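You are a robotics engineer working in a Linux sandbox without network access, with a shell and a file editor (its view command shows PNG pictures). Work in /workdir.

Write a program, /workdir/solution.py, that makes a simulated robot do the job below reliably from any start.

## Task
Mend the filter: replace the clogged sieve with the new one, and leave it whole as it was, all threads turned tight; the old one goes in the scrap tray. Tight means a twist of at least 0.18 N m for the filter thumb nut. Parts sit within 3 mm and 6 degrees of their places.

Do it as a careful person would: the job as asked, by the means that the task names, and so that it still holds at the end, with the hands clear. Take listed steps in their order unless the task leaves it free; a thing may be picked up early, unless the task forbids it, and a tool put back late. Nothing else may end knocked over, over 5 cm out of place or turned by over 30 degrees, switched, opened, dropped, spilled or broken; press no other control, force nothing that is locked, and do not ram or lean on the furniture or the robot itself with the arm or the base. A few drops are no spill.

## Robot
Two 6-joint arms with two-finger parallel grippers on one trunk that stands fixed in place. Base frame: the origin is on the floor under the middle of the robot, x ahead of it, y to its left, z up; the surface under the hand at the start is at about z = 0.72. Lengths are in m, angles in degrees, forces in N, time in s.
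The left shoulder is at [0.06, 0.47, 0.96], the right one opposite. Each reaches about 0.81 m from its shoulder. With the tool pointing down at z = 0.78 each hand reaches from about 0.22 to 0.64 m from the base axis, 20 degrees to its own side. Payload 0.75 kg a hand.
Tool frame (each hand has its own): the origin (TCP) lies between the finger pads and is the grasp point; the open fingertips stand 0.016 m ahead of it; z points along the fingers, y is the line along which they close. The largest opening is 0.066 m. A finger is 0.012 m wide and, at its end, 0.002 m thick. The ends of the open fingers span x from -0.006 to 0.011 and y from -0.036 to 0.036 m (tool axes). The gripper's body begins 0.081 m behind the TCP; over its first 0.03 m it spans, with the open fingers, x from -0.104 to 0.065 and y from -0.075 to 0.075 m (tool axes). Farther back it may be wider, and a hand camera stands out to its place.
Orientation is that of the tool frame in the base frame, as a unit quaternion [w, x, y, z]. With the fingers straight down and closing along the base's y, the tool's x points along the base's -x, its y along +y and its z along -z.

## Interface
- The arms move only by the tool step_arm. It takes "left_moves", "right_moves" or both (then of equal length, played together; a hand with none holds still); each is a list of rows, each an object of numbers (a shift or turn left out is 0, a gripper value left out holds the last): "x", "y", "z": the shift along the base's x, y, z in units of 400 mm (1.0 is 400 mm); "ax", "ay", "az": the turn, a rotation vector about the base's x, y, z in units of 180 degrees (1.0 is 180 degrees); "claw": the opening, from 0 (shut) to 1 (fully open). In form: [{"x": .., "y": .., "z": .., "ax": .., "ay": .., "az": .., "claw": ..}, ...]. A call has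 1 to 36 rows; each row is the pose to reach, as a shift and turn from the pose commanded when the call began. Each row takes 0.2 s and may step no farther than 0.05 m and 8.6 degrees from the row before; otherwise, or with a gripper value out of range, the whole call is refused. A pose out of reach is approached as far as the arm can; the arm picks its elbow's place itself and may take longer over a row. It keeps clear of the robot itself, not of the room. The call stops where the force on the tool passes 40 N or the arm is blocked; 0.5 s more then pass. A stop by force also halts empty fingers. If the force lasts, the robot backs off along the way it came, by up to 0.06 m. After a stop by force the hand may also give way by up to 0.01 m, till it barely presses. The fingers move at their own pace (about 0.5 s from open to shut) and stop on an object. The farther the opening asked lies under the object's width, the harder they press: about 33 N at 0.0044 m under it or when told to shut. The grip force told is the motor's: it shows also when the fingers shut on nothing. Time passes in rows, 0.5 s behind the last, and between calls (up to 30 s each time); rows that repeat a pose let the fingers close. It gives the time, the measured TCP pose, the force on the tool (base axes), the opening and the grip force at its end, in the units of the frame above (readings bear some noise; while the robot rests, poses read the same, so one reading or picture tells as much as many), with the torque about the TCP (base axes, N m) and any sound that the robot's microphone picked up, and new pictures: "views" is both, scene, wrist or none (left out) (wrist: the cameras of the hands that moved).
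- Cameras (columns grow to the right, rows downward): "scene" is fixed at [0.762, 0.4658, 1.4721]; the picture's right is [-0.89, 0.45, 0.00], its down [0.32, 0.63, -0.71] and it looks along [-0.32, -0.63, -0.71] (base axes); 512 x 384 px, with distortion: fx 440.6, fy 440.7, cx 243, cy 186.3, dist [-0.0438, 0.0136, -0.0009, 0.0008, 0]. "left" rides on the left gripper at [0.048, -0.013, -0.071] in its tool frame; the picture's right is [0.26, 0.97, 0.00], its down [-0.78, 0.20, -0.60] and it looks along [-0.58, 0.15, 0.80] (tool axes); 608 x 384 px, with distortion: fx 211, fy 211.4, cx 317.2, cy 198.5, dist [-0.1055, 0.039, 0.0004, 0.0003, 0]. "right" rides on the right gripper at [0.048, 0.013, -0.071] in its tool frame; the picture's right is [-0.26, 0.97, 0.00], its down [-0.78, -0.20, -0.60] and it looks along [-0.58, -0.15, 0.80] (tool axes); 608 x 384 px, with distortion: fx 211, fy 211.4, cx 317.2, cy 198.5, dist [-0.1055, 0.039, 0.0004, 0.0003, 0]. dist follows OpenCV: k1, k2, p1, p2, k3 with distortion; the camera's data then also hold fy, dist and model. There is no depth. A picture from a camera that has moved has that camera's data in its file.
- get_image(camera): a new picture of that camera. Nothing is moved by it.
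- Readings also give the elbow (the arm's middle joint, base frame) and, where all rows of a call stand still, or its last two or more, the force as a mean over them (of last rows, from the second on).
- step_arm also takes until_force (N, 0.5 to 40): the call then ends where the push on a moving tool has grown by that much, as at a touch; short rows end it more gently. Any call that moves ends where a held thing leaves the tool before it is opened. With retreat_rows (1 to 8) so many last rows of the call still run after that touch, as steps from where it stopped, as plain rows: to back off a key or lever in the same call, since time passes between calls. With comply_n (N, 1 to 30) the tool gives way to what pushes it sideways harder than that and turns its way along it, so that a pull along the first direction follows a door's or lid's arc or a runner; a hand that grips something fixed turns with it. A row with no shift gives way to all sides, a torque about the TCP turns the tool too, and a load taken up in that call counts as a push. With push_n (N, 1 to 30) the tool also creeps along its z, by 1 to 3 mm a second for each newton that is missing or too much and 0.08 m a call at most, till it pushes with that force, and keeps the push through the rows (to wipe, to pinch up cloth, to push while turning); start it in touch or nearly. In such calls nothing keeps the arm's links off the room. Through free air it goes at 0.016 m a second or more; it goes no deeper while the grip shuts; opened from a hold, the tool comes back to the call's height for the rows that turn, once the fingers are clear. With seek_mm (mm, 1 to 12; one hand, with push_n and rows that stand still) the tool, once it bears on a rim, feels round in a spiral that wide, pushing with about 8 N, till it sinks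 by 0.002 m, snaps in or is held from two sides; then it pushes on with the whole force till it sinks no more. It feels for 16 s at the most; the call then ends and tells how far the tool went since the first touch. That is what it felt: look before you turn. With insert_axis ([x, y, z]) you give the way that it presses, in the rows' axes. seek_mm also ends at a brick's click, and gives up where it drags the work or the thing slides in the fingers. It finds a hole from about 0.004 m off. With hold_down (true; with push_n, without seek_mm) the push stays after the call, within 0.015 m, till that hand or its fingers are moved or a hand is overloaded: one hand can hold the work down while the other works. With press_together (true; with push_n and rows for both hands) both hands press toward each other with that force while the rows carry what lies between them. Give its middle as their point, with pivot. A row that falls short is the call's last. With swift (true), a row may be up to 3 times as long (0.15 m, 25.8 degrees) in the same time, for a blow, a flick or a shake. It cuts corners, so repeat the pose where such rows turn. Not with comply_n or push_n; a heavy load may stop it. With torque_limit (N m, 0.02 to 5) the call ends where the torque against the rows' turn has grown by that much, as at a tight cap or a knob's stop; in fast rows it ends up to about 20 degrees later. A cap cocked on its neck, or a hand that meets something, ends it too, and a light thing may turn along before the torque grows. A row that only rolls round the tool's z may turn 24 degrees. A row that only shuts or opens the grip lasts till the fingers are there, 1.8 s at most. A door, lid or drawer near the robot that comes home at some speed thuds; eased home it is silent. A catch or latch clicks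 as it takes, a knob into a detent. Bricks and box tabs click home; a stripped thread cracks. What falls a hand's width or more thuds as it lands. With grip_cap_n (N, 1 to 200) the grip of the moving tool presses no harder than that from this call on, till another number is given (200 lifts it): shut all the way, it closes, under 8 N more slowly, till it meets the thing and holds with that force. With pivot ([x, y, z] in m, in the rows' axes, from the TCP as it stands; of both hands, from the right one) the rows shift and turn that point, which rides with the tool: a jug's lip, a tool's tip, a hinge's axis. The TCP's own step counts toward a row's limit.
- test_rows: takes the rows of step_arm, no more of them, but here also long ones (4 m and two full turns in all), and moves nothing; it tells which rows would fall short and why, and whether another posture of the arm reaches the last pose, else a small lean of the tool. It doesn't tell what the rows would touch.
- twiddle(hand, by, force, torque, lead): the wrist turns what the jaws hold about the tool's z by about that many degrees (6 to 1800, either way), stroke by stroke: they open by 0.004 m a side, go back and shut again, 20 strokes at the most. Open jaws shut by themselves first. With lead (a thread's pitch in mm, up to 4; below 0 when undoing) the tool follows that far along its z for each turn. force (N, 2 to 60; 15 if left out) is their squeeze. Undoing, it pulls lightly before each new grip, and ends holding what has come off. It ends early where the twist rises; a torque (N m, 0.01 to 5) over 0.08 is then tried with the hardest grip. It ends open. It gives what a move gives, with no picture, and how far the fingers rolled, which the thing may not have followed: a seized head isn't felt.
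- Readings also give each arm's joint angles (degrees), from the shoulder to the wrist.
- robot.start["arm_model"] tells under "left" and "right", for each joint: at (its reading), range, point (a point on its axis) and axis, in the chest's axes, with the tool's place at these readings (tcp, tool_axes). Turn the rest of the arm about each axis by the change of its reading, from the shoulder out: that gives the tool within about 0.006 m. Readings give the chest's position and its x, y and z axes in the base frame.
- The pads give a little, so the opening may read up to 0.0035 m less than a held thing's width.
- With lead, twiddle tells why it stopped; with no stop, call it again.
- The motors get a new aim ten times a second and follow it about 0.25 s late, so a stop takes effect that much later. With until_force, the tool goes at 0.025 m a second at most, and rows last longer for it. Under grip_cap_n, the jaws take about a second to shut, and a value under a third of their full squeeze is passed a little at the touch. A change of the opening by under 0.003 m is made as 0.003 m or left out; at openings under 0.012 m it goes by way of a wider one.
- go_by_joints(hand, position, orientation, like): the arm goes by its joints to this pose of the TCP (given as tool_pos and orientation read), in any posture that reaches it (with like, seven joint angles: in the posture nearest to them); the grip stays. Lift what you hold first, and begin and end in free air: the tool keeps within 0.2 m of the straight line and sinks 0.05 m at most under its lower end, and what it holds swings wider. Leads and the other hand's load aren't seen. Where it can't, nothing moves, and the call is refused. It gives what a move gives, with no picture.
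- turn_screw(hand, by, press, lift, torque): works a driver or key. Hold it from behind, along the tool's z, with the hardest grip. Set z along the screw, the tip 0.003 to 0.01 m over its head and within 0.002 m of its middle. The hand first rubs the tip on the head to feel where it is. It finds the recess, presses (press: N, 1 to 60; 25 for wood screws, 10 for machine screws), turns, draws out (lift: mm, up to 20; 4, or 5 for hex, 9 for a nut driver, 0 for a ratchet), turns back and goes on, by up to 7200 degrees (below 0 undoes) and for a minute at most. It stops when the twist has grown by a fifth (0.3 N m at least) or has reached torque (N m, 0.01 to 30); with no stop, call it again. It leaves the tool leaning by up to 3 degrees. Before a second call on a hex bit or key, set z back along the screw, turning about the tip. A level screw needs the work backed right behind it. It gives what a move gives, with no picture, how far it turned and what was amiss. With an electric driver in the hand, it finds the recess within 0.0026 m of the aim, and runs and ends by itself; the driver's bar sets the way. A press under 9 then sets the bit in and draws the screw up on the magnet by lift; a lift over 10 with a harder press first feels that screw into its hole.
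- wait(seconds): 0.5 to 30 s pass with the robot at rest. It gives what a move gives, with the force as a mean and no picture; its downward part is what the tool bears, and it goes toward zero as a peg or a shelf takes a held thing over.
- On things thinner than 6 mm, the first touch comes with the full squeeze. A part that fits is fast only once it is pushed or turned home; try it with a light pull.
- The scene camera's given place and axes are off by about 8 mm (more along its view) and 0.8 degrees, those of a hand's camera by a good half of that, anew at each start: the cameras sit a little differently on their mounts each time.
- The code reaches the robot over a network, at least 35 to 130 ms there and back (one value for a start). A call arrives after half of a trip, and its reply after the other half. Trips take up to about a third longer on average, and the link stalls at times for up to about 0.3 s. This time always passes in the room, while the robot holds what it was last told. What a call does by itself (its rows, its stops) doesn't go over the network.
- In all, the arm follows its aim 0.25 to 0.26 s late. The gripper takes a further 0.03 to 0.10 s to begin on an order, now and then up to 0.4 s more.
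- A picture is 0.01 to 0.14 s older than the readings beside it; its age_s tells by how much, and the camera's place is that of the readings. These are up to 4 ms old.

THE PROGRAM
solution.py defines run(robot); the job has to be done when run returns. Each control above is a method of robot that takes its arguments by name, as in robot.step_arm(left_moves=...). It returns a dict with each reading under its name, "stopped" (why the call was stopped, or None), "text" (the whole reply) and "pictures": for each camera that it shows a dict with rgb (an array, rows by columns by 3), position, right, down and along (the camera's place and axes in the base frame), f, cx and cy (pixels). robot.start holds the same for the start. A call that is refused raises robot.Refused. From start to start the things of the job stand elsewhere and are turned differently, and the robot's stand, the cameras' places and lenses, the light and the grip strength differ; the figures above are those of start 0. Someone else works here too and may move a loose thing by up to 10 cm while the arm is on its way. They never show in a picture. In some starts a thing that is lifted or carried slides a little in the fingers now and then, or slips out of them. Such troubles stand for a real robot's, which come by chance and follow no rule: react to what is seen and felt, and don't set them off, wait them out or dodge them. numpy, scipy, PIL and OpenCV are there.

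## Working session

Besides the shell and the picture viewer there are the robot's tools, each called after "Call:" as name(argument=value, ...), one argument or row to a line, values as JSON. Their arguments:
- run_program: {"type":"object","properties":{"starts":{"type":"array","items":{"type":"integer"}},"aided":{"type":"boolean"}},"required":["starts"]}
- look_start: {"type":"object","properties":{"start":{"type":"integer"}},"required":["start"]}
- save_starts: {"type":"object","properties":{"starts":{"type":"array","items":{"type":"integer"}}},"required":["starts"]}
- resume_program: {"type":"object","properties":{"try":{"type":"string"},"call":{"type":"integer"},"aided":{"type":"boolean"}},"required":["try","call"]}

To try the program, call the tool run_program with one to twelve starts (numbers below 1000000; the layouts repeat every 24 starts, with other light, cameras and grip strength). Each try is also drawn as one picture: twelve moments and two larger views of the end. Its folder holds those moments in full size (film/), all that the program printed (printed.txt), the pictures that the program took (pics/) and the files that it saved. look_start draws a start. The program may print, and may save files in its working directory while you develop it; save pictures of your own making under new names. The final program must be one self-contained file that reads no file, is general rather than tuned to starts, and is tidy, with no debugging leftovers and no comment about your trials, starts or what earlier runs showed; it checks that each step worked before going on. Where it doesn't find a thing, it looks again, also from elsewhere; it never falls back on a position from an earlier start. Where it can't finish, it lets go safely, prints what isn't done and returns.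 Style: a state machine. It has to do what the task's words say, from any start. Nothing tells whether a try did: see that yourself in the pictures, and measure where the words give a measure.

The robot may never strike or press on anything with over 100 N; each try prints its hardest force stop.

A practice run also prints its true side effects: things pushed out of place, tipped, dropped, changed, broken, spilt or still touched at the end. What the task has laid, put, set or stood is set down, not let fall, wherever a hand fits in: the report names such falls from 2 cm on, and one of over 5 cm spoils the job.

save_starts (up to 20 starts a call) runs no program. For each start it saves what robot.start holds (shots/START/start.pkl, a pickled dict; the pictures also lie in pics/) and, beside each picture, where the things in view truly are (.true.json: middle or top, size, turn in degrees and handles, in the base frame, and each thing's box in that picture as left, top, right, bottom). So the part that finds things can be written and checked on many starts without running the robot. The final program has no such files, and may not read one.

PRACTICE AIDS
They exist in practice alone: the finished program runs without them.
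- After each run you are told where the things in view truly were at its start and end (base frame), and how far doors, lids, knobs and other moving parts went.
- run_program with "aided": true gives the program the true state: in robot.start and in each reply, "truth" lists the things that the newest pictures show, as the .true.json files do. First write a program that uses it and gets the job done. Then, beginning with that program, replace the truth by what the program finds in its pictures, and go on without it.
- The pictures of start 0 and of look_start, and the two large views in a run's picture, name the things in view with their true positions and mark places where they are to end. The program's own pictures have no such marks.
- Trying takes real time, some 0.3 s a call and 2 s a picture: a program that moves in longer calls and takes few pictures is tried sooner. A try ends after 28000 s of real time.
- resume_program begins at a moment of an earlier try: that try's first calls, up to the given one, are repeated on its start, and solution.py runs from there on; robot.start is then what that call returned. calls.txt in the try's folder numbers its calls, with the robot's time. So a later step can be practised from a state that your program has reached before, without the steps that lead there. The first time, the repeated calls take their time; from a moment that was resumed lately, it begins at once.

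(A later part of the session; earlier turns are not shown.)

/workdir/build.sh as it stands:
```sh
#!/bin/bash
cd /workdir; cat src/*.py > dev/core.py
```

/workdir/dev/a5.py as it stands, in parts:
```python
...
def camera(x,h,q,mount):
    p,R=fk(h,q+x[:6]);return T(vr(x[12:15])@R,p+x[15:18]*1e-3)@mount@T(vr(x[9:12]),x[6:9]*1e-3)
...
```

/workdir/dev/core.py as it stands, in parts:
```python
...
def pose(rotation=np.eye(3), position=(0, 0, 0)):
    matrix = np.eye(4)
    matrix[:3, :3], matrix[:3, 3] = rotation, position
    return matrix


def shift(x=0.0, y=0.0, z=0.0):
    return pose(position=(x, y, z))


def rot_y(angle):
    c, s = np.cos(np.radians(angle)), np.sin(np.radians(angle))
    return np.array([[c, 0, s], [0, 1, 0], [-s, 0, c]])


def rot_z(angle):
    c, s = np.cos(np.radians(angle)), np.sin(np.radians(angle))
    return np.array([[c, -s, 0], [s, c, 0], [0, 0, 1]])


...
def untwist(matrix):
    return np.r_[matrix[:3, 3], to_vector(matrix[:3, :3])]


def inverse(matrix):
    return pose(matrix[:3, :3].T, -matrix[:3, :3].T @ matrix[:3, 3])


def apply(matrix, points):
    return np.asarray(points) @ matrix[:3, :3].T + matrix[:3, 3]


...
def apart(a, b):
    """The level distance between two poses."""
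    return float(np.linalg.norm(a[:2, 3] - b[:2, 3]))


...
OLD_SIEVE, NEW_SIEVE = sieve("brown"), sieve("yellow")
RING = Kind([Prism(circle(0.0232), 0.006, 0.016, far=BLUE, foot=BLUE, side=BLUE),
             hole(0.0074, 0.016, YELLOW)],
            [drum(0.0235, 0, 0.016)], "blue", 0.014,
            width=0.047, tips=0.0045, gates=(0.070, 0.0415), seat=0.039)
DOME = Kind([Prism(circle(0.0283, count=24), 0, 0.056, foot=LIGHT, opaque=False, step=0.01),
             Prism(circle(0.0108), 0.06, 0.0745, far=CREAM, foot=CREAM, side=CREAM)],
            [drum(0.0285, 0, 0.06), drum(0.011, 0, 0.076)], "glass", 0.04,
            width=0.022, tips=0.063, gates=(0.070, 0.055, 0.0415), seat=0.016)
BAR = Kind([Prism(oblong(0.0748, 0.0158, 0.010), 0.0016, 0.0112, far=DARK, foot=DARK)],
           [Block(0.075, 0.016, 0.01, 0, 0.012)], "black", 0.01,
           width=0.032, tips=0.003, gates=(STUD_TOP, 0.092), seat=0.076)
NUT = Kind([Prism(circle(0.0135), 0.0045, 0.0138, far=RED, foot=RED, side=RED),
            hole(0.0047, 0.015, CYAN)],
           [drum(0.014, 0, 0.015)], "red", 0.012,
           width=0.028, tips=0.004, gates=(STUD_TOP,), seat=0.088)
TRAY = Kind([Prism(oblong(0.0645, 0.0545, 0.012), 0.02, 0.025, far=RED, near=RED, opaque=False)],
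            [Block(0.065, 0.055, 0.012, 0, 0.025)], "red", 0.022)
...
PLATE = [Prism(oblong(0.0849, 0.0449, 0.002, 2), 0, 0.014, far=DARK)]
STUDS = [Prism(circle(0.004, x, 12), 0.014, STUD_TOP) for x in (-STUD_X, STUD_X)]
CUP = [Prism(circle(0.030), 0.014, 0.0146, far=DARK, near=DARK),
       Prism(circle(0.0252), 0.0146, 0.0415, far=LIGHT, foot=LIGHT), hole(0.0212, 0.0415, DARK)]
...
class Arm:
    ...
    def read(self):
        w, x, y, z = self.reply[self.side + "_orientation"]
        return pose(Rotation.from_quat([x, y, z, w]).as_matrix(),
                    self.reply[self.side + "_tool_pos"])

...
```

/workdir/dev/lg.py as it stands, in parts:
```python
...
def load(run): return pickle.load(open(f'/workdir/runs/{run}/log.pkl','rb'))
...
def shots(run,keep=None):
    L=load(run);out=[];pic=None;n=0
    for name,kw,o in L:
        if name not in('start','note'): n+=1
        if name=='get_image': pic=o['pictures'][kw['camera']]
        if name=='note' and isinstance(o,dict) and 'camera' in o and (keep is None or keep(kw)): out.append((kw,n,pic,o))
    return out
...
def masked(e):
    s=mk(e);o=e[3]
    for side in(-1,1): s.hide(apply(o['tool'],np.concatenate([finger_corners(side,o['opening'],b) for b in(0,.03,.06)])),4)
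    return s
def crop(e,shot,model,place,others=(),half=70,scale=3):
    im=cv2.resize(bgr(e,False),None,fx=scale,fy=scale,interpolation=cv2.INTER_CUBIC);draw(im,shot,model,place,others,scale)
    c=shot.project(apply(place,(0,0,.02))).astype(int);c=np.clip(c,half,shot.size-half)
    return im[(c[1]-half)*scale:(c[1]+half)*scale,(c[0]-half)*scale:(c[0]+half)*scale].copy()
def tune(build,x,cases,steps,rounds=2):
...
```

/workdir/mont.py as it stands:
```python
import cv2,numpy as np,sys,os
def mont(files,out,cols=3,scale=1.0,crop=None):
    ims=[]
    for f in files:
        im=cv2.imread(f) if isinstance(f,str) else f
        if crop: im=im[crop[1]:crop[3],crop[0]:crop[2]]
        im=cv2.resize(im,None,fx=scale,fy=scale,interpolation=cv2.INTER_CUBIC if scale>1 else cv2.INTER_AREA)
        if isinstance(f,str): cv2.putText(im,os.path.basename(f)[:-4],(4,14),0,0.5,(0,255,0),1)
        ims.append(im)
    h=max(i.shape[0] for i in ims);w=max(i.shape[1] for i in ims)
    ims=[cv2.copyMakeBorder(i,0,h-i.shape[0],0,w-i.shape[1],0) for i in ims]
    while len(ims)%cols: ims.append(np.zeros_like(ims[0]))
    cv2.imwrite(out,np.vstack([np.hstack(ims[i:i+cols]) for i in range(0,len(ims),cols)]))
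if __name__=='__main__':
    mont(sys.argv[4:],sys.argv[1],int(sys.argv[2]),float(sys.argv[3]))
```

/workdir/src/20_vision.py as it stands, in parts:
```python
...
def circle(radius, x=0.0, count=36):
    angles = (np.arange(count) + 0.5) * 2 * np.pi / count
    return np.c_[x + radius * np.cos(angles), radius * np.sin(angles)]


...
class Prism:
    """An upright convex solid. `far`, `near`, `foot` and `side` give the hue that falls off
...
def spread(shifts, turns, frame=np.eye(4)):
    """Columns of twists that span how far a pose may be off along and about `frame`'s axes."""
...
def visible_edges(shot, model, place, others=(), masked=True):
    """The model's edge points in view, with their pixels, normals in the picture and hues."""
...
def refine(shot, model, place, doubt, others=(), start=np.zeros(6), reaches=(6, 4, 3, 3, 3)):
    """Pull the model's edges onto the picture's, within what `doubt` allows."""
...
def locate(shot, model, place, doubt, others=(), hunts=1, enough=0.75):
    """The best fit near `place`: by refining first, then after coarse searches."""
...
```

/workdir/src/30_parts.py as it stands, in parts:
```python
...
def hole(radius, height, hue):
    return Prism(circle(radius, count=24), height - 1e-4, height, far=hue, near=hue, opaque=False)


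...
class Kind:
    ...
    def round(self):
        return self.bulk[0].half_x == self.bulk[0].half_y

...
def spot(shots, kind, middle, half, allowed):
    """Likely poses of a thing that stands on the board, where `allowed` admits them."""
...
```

View /workdir/tmp/a.png

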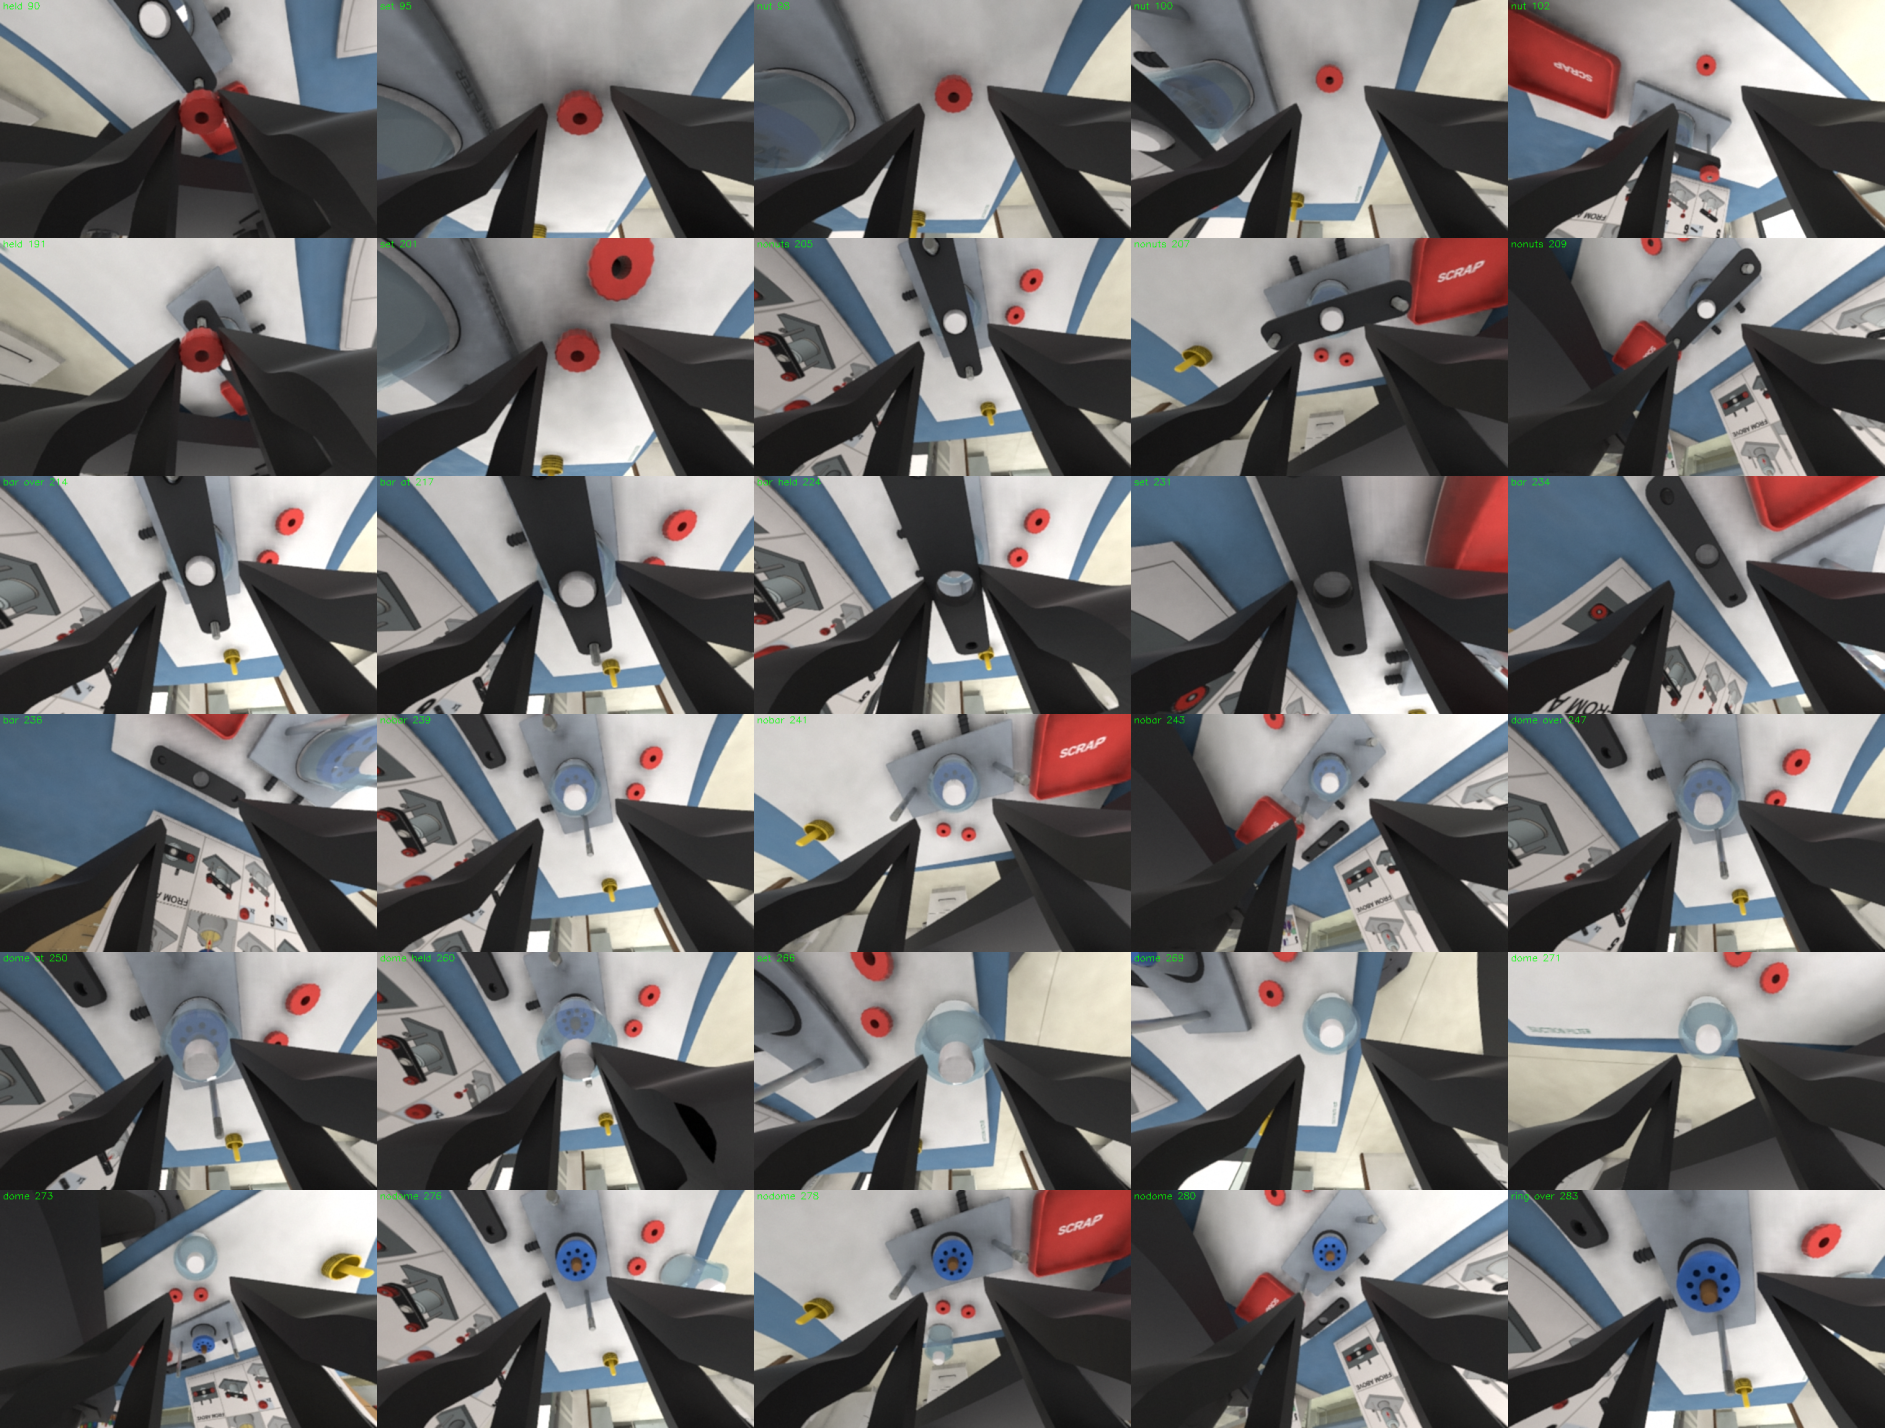

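View /workdir/tmp/b.png

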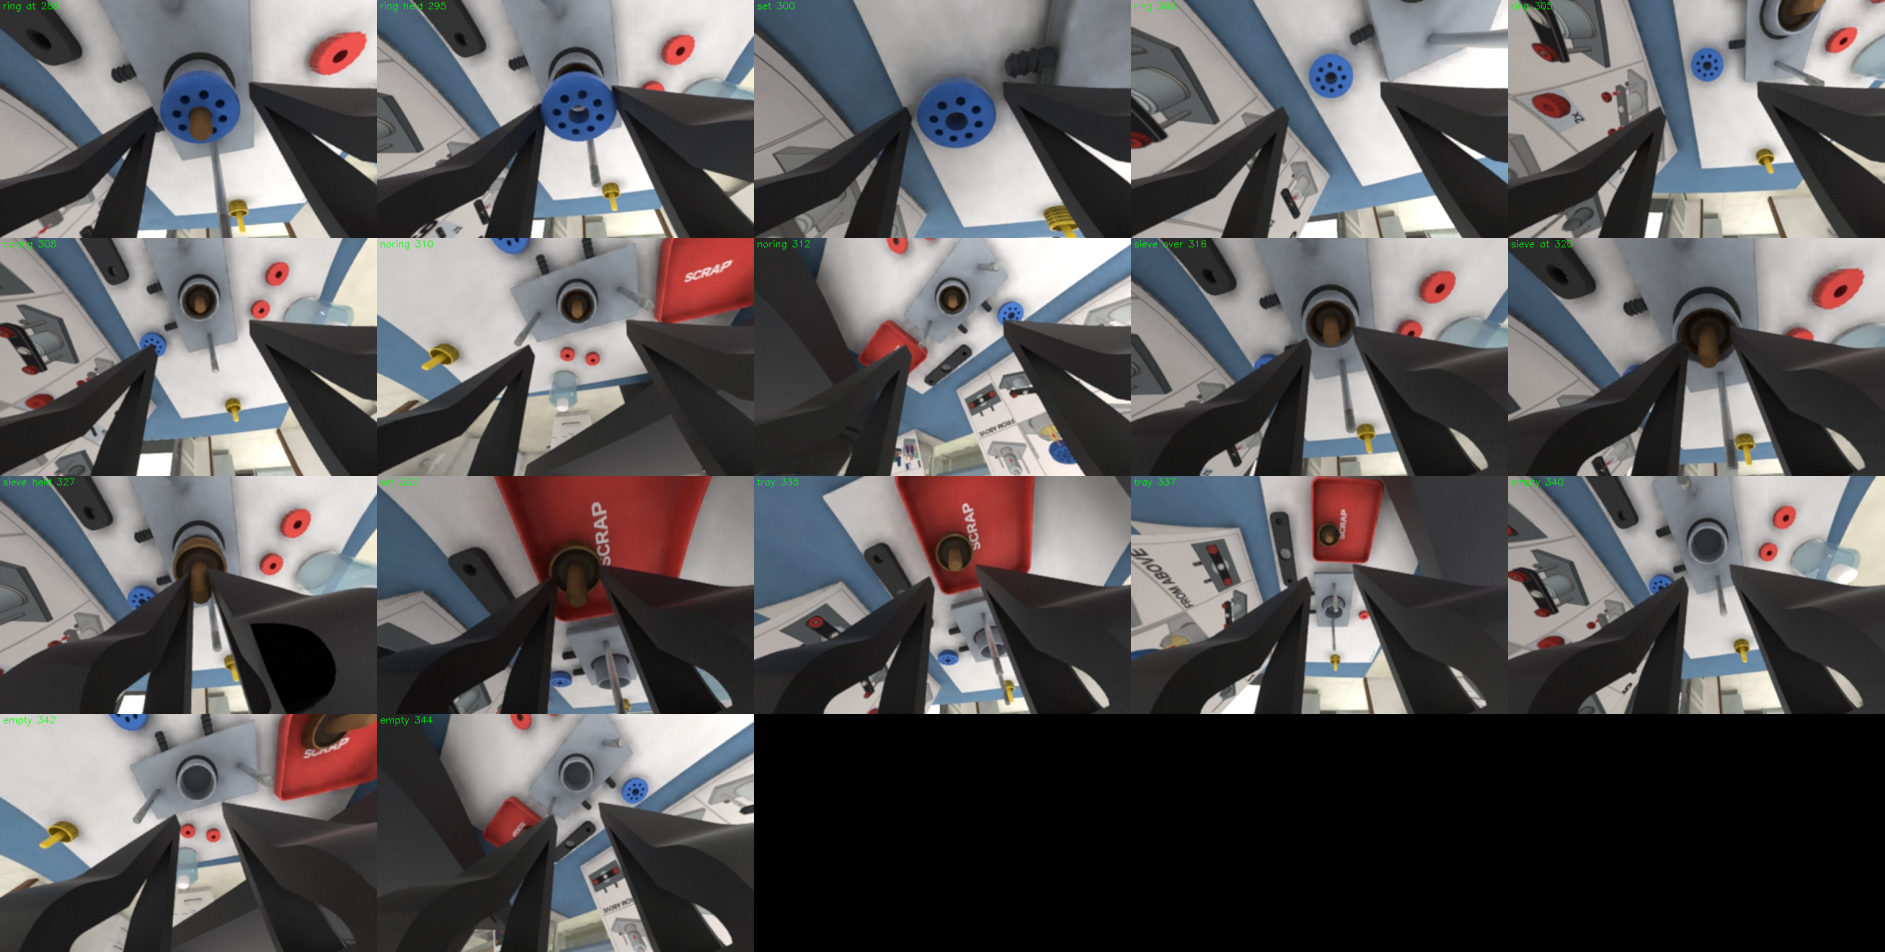

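```bash
cd /workdir && ./build.sh && cat > tmp/t1.py <<'E'
import sys,time;sys.path.insert(0,'/workdir/dev');sys.path.insert(0,'/workdir')
from lg import *
from mont import mont
np.set_printoptions(precision=1)
L=load('018_start13');H=[o for n,k,o in L if n=='note' and k=='H'][0]
print(L[0][2]['left_tool_pos'],L[0][2]['left_orientation'],L[0][2]['left_joint angles'],L[0][2]['left_moment'],L[0][2].keys())
S=shots('018_start13',lambda k:k!='track')
T={}
for n,k,o in L:
    if n!='note' and isinstance(o,dict):
        for t in o.get('truth',[]):
            if 'centre' in t: T.setdefault(t['name'],[]).append(t)
ht=T['filter housing'][-1];d0=T['filter dome'][0]
Ht=pose(rot_z(d0['yaw']),d0['centre'][:2]+[.728]);G=H@inverse(Ht)
def P(t): return G@pose(rot_z(t['yaw']),t['centre'][:2]+[t['foot_top_z'][0]])
items=[('nut',NUT,G@shift(.292,-.048,.728),1),('nut2',NUT,G@shift(.337,-.030,.728),6),('bar',BAR,P(T['clamp bar'][-1]),13),('dome',DOME,P(T['filter dome'][-1]),22),('ring',RING,P(T['baffle ring'][-1]),32),('new',NEW_SIEVE,P(T['new sieve'][-1]),0),('tray',TRAY,P(T['scrap tray'][-1]),0),('old',OLD_SIEVE,P(T['clogged sieve'][-1]),41)]
others=[(PLATE+STUDS+CUP,H)]
ims=[]
for name,kind,Pp,first in items:
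    out=[]
    for i,e in enumerate(S):
        s=masked(e)
        if len(visible_edges(s,kind.model,Pp,others)[0])<.6*len(visible_edges(s,kind.model,Pp,masked=False)[0]) or apply(inverse(s.camera),Pp[:3,3])[2]<.03: continue
        D=spread([.004,.004,.001],[.5,.5,0 if kind.round else 3])
        F=locate(s,kind.model,Pp,D,others)
        C=spot([s],kind,Pp[:3,3]+(.04,.03,0),.15,lambda xy:np.ones(xy.shape[:2],bool))
        r=[j for j,(c,g) in enumerate(C) if apart(g,Pp)<.012]
        dist=np.linalg.norm(s.camera[:3,3]-Pp[:3,3])
        out.append('%s%d d%.2f q%.2f n%d e%.1f sp%s'%('' if i>=first else 'ABSENT ',i,dist,F.quality,F.count,apart(F.pose,Pp)*1e3,'%d/%.2f'%(r[0],C[r[0]][0]) if r else '-/%.2f'%C[0][0]))
        if i>=first and name in('dome','old','ring','nut') and dist<.26 and len([1 for x in ims if x[0]==name])<6: ims.append((name,crop(e,s,kind.model,F.pose,others,60,2)))
    print(name);print(' | '.join(out))
mont([x[1] for x in ims],'tmp/a.png',6,1)
E
python3 tmp/t1.py
```

```text
[0.2877, -0.0164, 0.9552] [-0.005, 0.002, 1.0, 0.011] [64.9, 41.1, 0.0, 47.4, 0.1, 93.0, 64.6] [0.0, -0.06, 0.03] dict_keys(['stopped', 'text', 'time_s', 'left_tool_pos', 'left_orientation', 'left_contact_force', 'left_moment', 'left_opening', 'left_grip_force', 'left_joint angles', 'left_elbow', 'right_tool_pos', 'right_orientation', 'right_contact_force', 'right_moment', 'right_opening', 'right_grip_force', 'right_joint angles', 'right_elbow', 'chest position', 'chest axes', 'truth', 'pictures', 'arm_model'])
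nut
ABSENT 0 d0.25 q0.02 n66 e0.0 sp-/0.52 | 1 d0.09 q0.68 n66 e1.9 sp0/0.96 | 2 d0.11 q0.73 n66 e2.2 sp0/0.97 | 3 d0.15 q0.65 n66 e2.5 sp0/0.96 | 4 d0.20 q0.65 n66 e2.9 sp0/0.95 | 6 d0.08 q0.51 n55 e1.9 sp1/0.86 | 7 d0.23 q0.68 n66 e2.6 sp0/0.96 | 8 d0.26 q0.66 n66 e2.7 sp1/0.95 | 9 d0.27 q0.71 n38 e2.6 sp0/0.76 | 10 d0.21 q0.73 n66 e3.0 sp0/0.95 | 11 d0.19 q0.75 n66 e2.7 sp0/0.94 | 12 d0.22 q0.70 n66 e2.7 sp0/0.96 | 16 d0.23 q0.70 n66 e2.8 sp0/0.96 | 17 d0.26 q0.68 n66 e2.7 sp1/0.94 | 19 d0.21 q0.73 n66 e2.8 sp0/0.95 | 20 d0.19 q0.75 n66 e2.3 sp0/0.95 | 21 d0.24 q0.71 n66 e2.6 sp0/0.96 | 24 d0.19 q0.74 n66 e2.4 sp0/0.97 | 26 d0.24 q0.73 n66 e3.0 sp1/0.95 | 27 d0.26 q0.62 n66 e2.6 sp1/0.94 | 29 d0.18 q0.74 n66 e2.6 sp0/0.93 | 30 d0.16 q0.74 n66 e2.5 sp0/0.92 | 31 d0.19 q0.73 n66 e2.7 sp0/0.94 | 35 d0.24 q0.73 n66 e2.5 sp0/0.96 | 36 d0.26 q0.63 n66 e3.3 sp1/0.94 | 38 d0.19 q0.74 n66 e2.8 sp0/0.94 | 39 d0.17 q0.74 n66 e2.4 sp0/0.93 | 40 d0.20 q0.73 n66 e2.9 sp1/0.94 | 44 d0.24 q0.72 n66 e3.0 sp1/0.96 | 45 d0.26 q0.72 n66 e2.8 sp0/0.94
nut2
ABSENT 0 d0.24 q0.02 n66 e0.0 sp-/0.40 | ABSENT 1 d0.12 q0.02 n41 e0.0 sp-/0.95 | ABSENT 2 d0.13 q0.02 n50 e0.0 sp-/0.96 | ABSENT 3 d0.17 q0.02 n57 e0.0 sp-/0.96 | ABSENT 4 d0.22 q0.02 n66 e0.0 sp-/0.94 | 6 d0.09 q0.69 n66 e2.1 sp0/0.96 | 7 d0.24 q0.59 n55 e3.2 sp1/0.92 | 8 d0.25 q0.58 n66 e2.5 sp1/0.94 | 12 d0.22 q0.61 n57 e3.3 sp1/0.94 | 16 d0.24 q0.66 n42 e3.6 sp1/0.83 | 17 d0.25 q0.58 n66 e2.8 sp0/0.95 | 21 d0.25 q0.63 n66 e2.6 sp1/0.96 | 22 d0.16 q0.75 n66 e2.5 sp0/0.95 | 23 d0.19 q0.59 n66 e2.4 sp0/0.95 | 25 d0.26 q0.62 n66 e2.0 sp0/0.95 | 26 d0.24 q0.64 n62 e2.9 sp0/0.96 | 27 d0.25 q0.64 n66 e3.1 sp0/0.95 | 34 d0.28 q0.72 n66 e2.4 sp0/0.93 | 35 d0.24 q0.63 n57 e3.1 sp1/0.93 | 36 d0.25 q0.62 n66 e3.1 sp0/0.95 | 40 d0.20 q0.73 n66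 e3.0 sp1/0.94 | 44 d0.24 q0.64 n66 e3.2 sp1/0.94 | 45 d0.25 q0.59 n53 e3.9 sp1/0.89
bar
ABSENT 0 d0.25 q0.08 n104 e8.7 sp-/0.63 | ABSENT 9 d0.33 q0.03 n109 e0.0 sp-/0.65 | 13 d0.09 q0.98 n95 e2.2 sp0/0.86 | 14 d0.15 q0.96 n109 e2.3 sp0/0.89 | 15 d0.22 q0.95 n109 e2.2 sp0/0.87 | 18 d0.32 q0.92 n118 e1.0 sp0/0.91 | 28 d0.32 q0.93 n98 e2.1 sp0/0.87 | 37 d0.33 q0.93 n118 e1.5 sp0/0.91 | 43 d0.30 q0.97 n102 e2.3 sp0/0.86 | 46 d0.32 q0.92 n81 e1.6 sp0/0.78
dome
ABSENT 2 d0.16 q0.26 n43 e8.2 sp-/0.40 | ABSENT 4 d0.22 q0.10 n56 e1.4 sp-/0.40 | ABSENT 5 d0.28 q0.17 n42 e7.4 sp-/0.40 | ABSENT 8 d0.30 q0.19 n57 e2.0 sp-/0.40 | ABSENT 17 d0.30 q0.16 n57 e2.9 sp-/0.40 | ABSENT 21 d0.29 q0.12 n49 e2.0 sp-/0.49 | 22 d0.14 q0.67 n52 e2.8 sp0/0.62 | 23 d0.19 q0.91 n52 e2.6 sp0/0.69 | 24 d0.18 q0.93 n53 e3.0 sp0/0.68 | 25 d0.23 q0.88 n53 e3.2 sp0/0.74 | 27 d0.30 q0.73 n56 e3.4 sp1/0.71 | 36 d0.30 q0.75 n57 e3.8 sp1/0.71 | 40 d0.25 q0.18 n32 e2.8 sp1/0.74 | 44 d0.28 q0.61 n35 e3.1 sp1/0.66
ring
ABSENT 3 d0.27 q0.02 n66 e0.0 sp-/0.40 | ABSENT 4 d0.33 q0.02 n50 e0.0 sp-/0.40 | ABSENT 5 d0.23 q0.02 n59 e0.0 sp-/0.40 | ABSENT 9 d0.29 q0.03 n51 e0.0 sp-/0.40 | ABSENT 13 d0.23 q0.03 n66 e0.0 sp-/0.40 | ABSENT 14 d0.26 q0.02 n41 e0.0 sp-/0.40 | ABSENT 18 d0.28 q0.02 n50 e0.0 sp-/0.40 | ABSENT 21 d0.26 q0.02 n47 e0.0 sp-/0.40 | ABSENT 28 d0.28 q0.02 n51 e0.0 sp-/0.56 | 32 d0.09 q0.69 n66 e1.4 sp0/0.94 | 33 d0.16 q0.66 n66 e2.0 sp0/0.87 | 34 d0.22 q0.70 n66 e1.9 sp0/0.89 | 37 d0.28 q0.72 n40 e2.7 sp0/0.68 | 42 d0.32 q0.75 n56 e2.6 sp0/0.77 | 46 d0.28 q0.61 n61 e2.7 sp0/0.87
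new
7 d0.38 q0.89 n74 e5.3 sp0/0.83 | 8 d0.36 q0.85 n74 e3.8 sp0/0.84 | 10 d0.36 q0.87 n74 e6.2 sp0/0.83 | 11 d0.35 q0.90 n68 e5.4 sp0/0.83 | 12 d0.37 q0.71 n74 e4.3 sp0/0.88 | 16 d0.38 q0.87 n74 e5.5 sp0/0.83 | 17 d0.36 q0.86 n74 e3.9 sp0/0.85 | 19 d0.36 q0.93 n74 e6.2 sp0/0.83 | 20 d0.35 q0.91 n69 e4.7 sp0/0.84 | 25 d0.34 q0.82 n74 e3.0 sp0/0.85 | 26 d0.38 q0.89 n74 e6.2 sp0/0.83 | 27 d0.36 q0.85 n74 e4.2 sp0/0.85 | 29 d0.35 q0.91 n58 e6.2 sp0/0.84 | 30 d0.34 q0.91 n60 e6.0 sp2/0.76 | 31 d0.35 q0.94 n70 e5.4 sp0/0.84 | 34 d0.36 q0.85 n74 e4.2 sp0/0.84 | 35 d0.38 q0.86 n74 e4.7 sp0/0.82 | 36 d0.36 q0.85 n74 e4.3 sp0/0.85 | 38 d0.35 q0.92 n62 e5.3 sp0/0.84 | 39 d0.34 q0.88 n62 e5.2 sp2/0.76 | 43 d0.56 q0.75 n74 e4.1 sp0/0.80 | 44 d0.38 q0.90 n55 e5.4 sp0/0.75 | 45 d0.36 q0.85 n74 e4.2 sp0/0.85
tray
4 d0.29 q0.90 n103 e3.1 sp0/0.89 | 37 d0.33 q0.88 n91 e3.6 sp0/0.65 | 43 d0.27 q0.96 n122 e2.2 sp0/0.89
old
ABSENT 4 d0.29 q0.10 n74 e1.3 sp-/0.40 | 41 d0.12 q0.23 n64 e0.1 sp1/0.68 | 42 d0.16 q0.35 n78 e1.0 sp0/0.73 | 43 d0.27 q0.34 n79 e1.5 sp0/0.77
```

View /workdir/tmp/a.png

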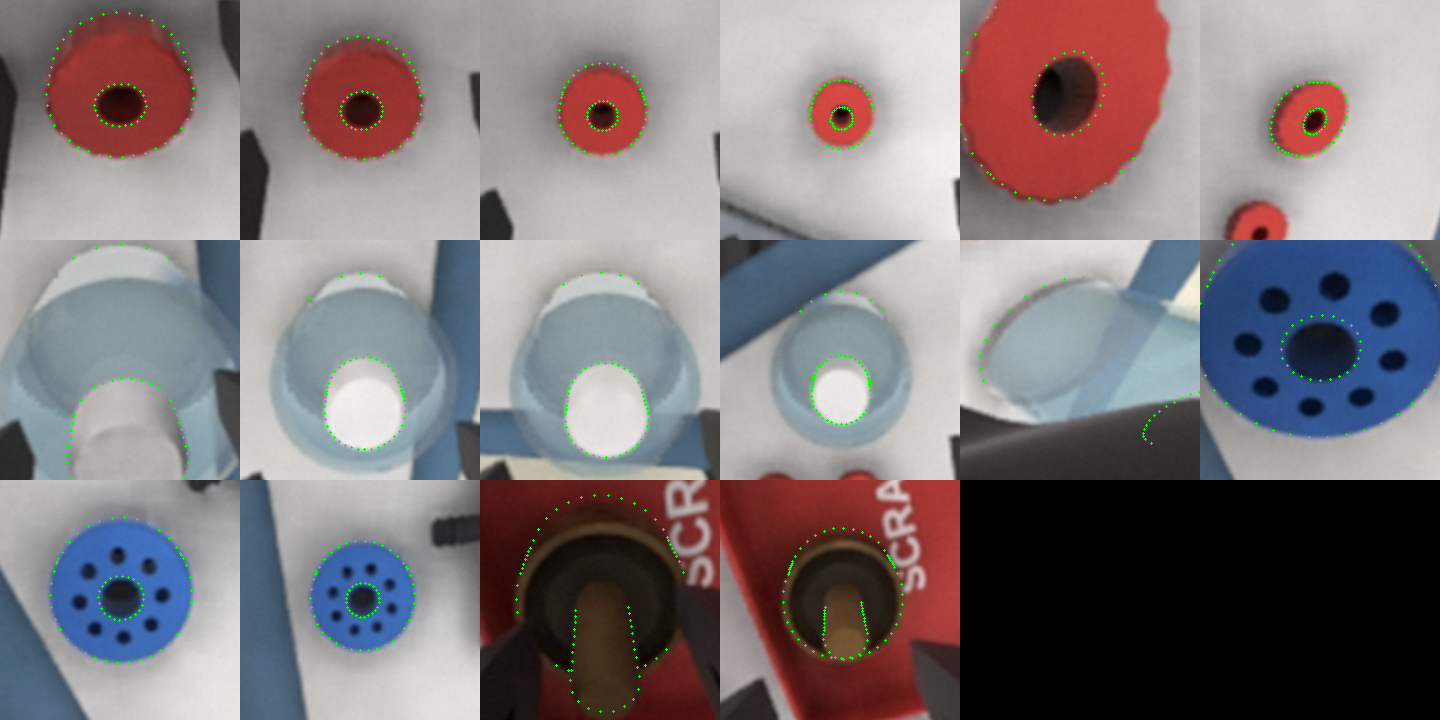

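```bash
cd /workdir && cat > tmp/t2.py <<'E'
exec(open('/workdir/tmp/t1.py').read().split('ims=[]')[0])
I={n:(k,p) for n,k,p,f in items}
D=spread([.004,.004,.0006],[.4,.4,0])
cases=[(masked(S[i]),I['nut'][1],D,others) for i in(1,2,3,4,11,20,30,39)]+[(masked(S[6]),I['nut2'][1],D,others)]
cases=[(s,refine(s,NUT.model,P,D,o).pose,D,o) for s,P,D,o in cases]
cases=[(s,pose(position=(*P[:2,3],.728)),D,o) for s,P,D,o in cases]
x,F=tune(lambda r,b,t,hr,hz:[Prism(circle(r),b,t,far=RED,foot=RED,side=RED),hole(hr,hz,CYAN)],[.0135,.0045,.0138,.0042,.015],cases,[.0002,.0006,.0004,.0002,.0004],3)
print([(f.pose[:3,3]*1e3).round(1).tolist() for f in F])
cases=[(masked(S[i]),I['ring'][1],D,others) for i in(32,33,34,42)]+[(masked(S[i]),H@shift(z=.039),D,[]) for i in(26,27,28,29,30)]
cases=[(s,refine(s,RING.model,P,D,o).pose,D,o,P[2,3]) for s,P,D,o in cases]
cases=[(s,pose(position=(*P[:2,3],z)),D,o) for s,P,D,o,z in cases]
x,F=tune(lambda r,b,t,hr,hz:[Prism(circle(r),b,t,far=BLUE,foot=BLUE,side=BLUE),hole(hr,hz,YELLOW)],[.0232,.006,.016,.0068,.016],cases,[.0002,.0006,.0004,.0002,.0004],3)
print([(f.pose[:3,3]*1e3).round(1).tolist() for f in F])
ims=[]
for i,kind,z,oth in [(35,OLD_SIEVE,.016,CUP),(36,OLD_SIEVE,.016,CUP),(38,OLD_SIEVE,.016,CUP),(39,OLD_SIEVE,.016,CUP),(16,DOME,.016,[]),(17,DOME,.016,[]),(19,DOME,.016,[]),(20,DOME,.016,[]),(7,BAR,.076,[]),(10,BAR,.076,[]),(29,RING,.039,[])]:
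    s=masked(S[i]);f=locate(s,kind.model,H@shift(z=z),spread([.002,.002,.001],[.5,.5,0 if kind.round else 1]),[(oth,H)])
    g=locate(s,PLATE+STUDS+(CUP if kind is OLD_SIEVE else []),H,spread([.002,.002,.0007],[.3,.3,1]),[(kind.model,f.pose)])
    print(S[i][0],'%.2f %d'%(f.quality,f.count),untwist(inverse(H)@f.pose)*[1e3,1e3,1e3,1,1,1],'housing %.2f %d'%(g.quality,g.count),untwist(inverse(H)@g.pose)*[1e3,1e3,1e3,1,1,1]);ims.append(crop(S[i],s,kind.model,f.pose,[(oth,H)],60,2))
for i,kind in [(0,NUT),(5,NUT),(12,BAR),(21,DOME),(31,RING),(40,OLD_SIEVE)]:
    e=S[i];s=masked(e);t=e[3]['tool'];P0=t@pose(rot_y(180),(0,0,TIP+kind.tips))
    f=locate(s,kind.model,P0,spread([.002,.001,.0015],[1,2,0 if kind.round else 1],shift(z=kind.tips+.005)))
    print(e[0],'%.2f %d'%(f.quality,f.count),untwist(inverse(P0)@f.pose)*[1e3,1e3,1e3,1,1,1]);ims.append(crop(e,s,kind.model,f.pose,[],60,2))
mont(ims,'tmp/a.png',6,1)
E
python3 tmp/t2.py
```

```text
[0.2877, -0.0164, 0.9552] [-0.005, 0.002, 1.0, 0.011] [64.9, 41.1, 0.0, 47.4, 0.1, 93.0, 64.6] [0.0, -0.06, 0.03] dict_keys(['stopped', 'text', 'time_s', 'left_tool_pos', 'left_orientation', 'left_contact_force', 'left_moment', 'left_opening', 'left_grip_force', 'left_joint angles', 'left_elbow', 'right_tool_pos', 'right_orientation', 'right_contact_force', 'right_moment', 'right_opening', 'right_grip_force', 'right_joint angles', 'right_elbow', 'chest position', 'chest axes', 'truth', 'pictures', 'arm_model'])
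[13.3  4.5 13.8  4.  15. ] 0.903 [0.87, 0.92, 0.87, 0.88, 0.95, 0.95, 0.87, 0.9, 0.91]
[[279.7, -39.0, 728.0], [279.8, -38.5, 728.2], [280.2, -38.0, 727.8], [279.9, -37.9, 727.8], [280.4, -37.9, 728.0], [280.3, -38.4, 728.1], [280.5, -38.4, 728.6], [280.8, -39.0, 728.3], [324.3, -19.7, 728.2]]
[23.4  5.4 14.7  6.5 16. ] 0.859 [0.9, 0.9, 0.91, 0.86, 0.83, 0.83, 0.87, 0.84, 0.8]
[[476.8, -126.6, 728.5], [477.1, -126.0, 727.9], [477.1, -125.8, 727.8], [479.8, -126.0, 728.1], [365.6, -105.9, 767.0], [365.2, -105.9, 767.0], [365.4, -106.0, 767.0], [365.3, -106.5, 767.5], [365.2, -106.4, 767.3]]
noring 0.80 26 [ 0.2 -0.1 16.  -0.  -0.  -0. ] housing 0.72 254 [-0.6  0.5  0.  -0.1 -0.3  0.1]
noring 0.77 26 [-0.6  0.4 16.1 -0.  -0.1 -0. ] housing 0.62 285 [-0.6 -0.3 -0.4  0.3  0.1 -0.2]
sieve over 0.62 26 [ 0.   0.2 16.3 -0.  -0.  -0. ] housing 0.71 180 [-0.9  0.7 -0.1 -0.1 -0.2 -0.1]
sieve at 0.53 26 [ 0.4  0.2 16.1  0.   0.  -0. ] housing 0.74 147 [-0.6  0.8 -0.3 -0.  -0.1  0.3]
nobar 0.95 53 [ 0.1  0.1 16.7  0.   0.1  0. ] housing 0.71 137 [-0.3  0.2  0.2  0.  -0.  -0.1]
nobar 0.94 53 [-0.3  0.5 16.6 -0.   0.  -0. ] housing 0.47 152 [-0.4  0.3  0.1  0.   0.  -0. ]
dome over 0.92 52 [-0.   0.5 16.3 -0.   0.2  0. ] housing 0.69 108 [-0.2  0.7  0.2  0.  -0.   0.1]
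dome at 0.85 53 [ 0.6  0.2 16.2  0.  -0.   0. ] housing 0.69 90 [ 0.3  0.4  0.  -0.  -0.  -0. ]
nonuts 0.97 102 [-0.2  0.2 76.1  0.  -0.1 -0. ] housing 0.67 102 [-0.4  0.2  0.1  0.  -0.1  0.1]
bar over 0.96 97 [-0.8  0.3 76.2  0.  -0.1 -0.1] housing 0.67 93 [-0.2  0.4  0.3 -0.   0.  -0.1]
ring over 0.62 66 [ 1.1  0.6 39.  -0.  -0.  -0. ] housing 0.71 116 [-0.3  0.6  0.2  0.  -0.  -0.1]
held 0.46 45 [ 1.  -0.2  0.5 -0.   0.4 -0. ]
held 0.63 46 [ 0.6  0.1  2.1 -0.4  0.6  0. ]
bar held 0.95 71 [ 1.1  0.   0.8  0.1  0.2 -0. ]
dome held 0.61 27 [-3.  -0.1 -0.4  0.   1.1 -0. ]
ring held 0.67 54 [ 0.9  0.1 -3.2 -0.  -0.7  0. ]
sieve held 0.87 34 [-3.4 -0.  -0.1 -0.2  1.3  0. ]
```

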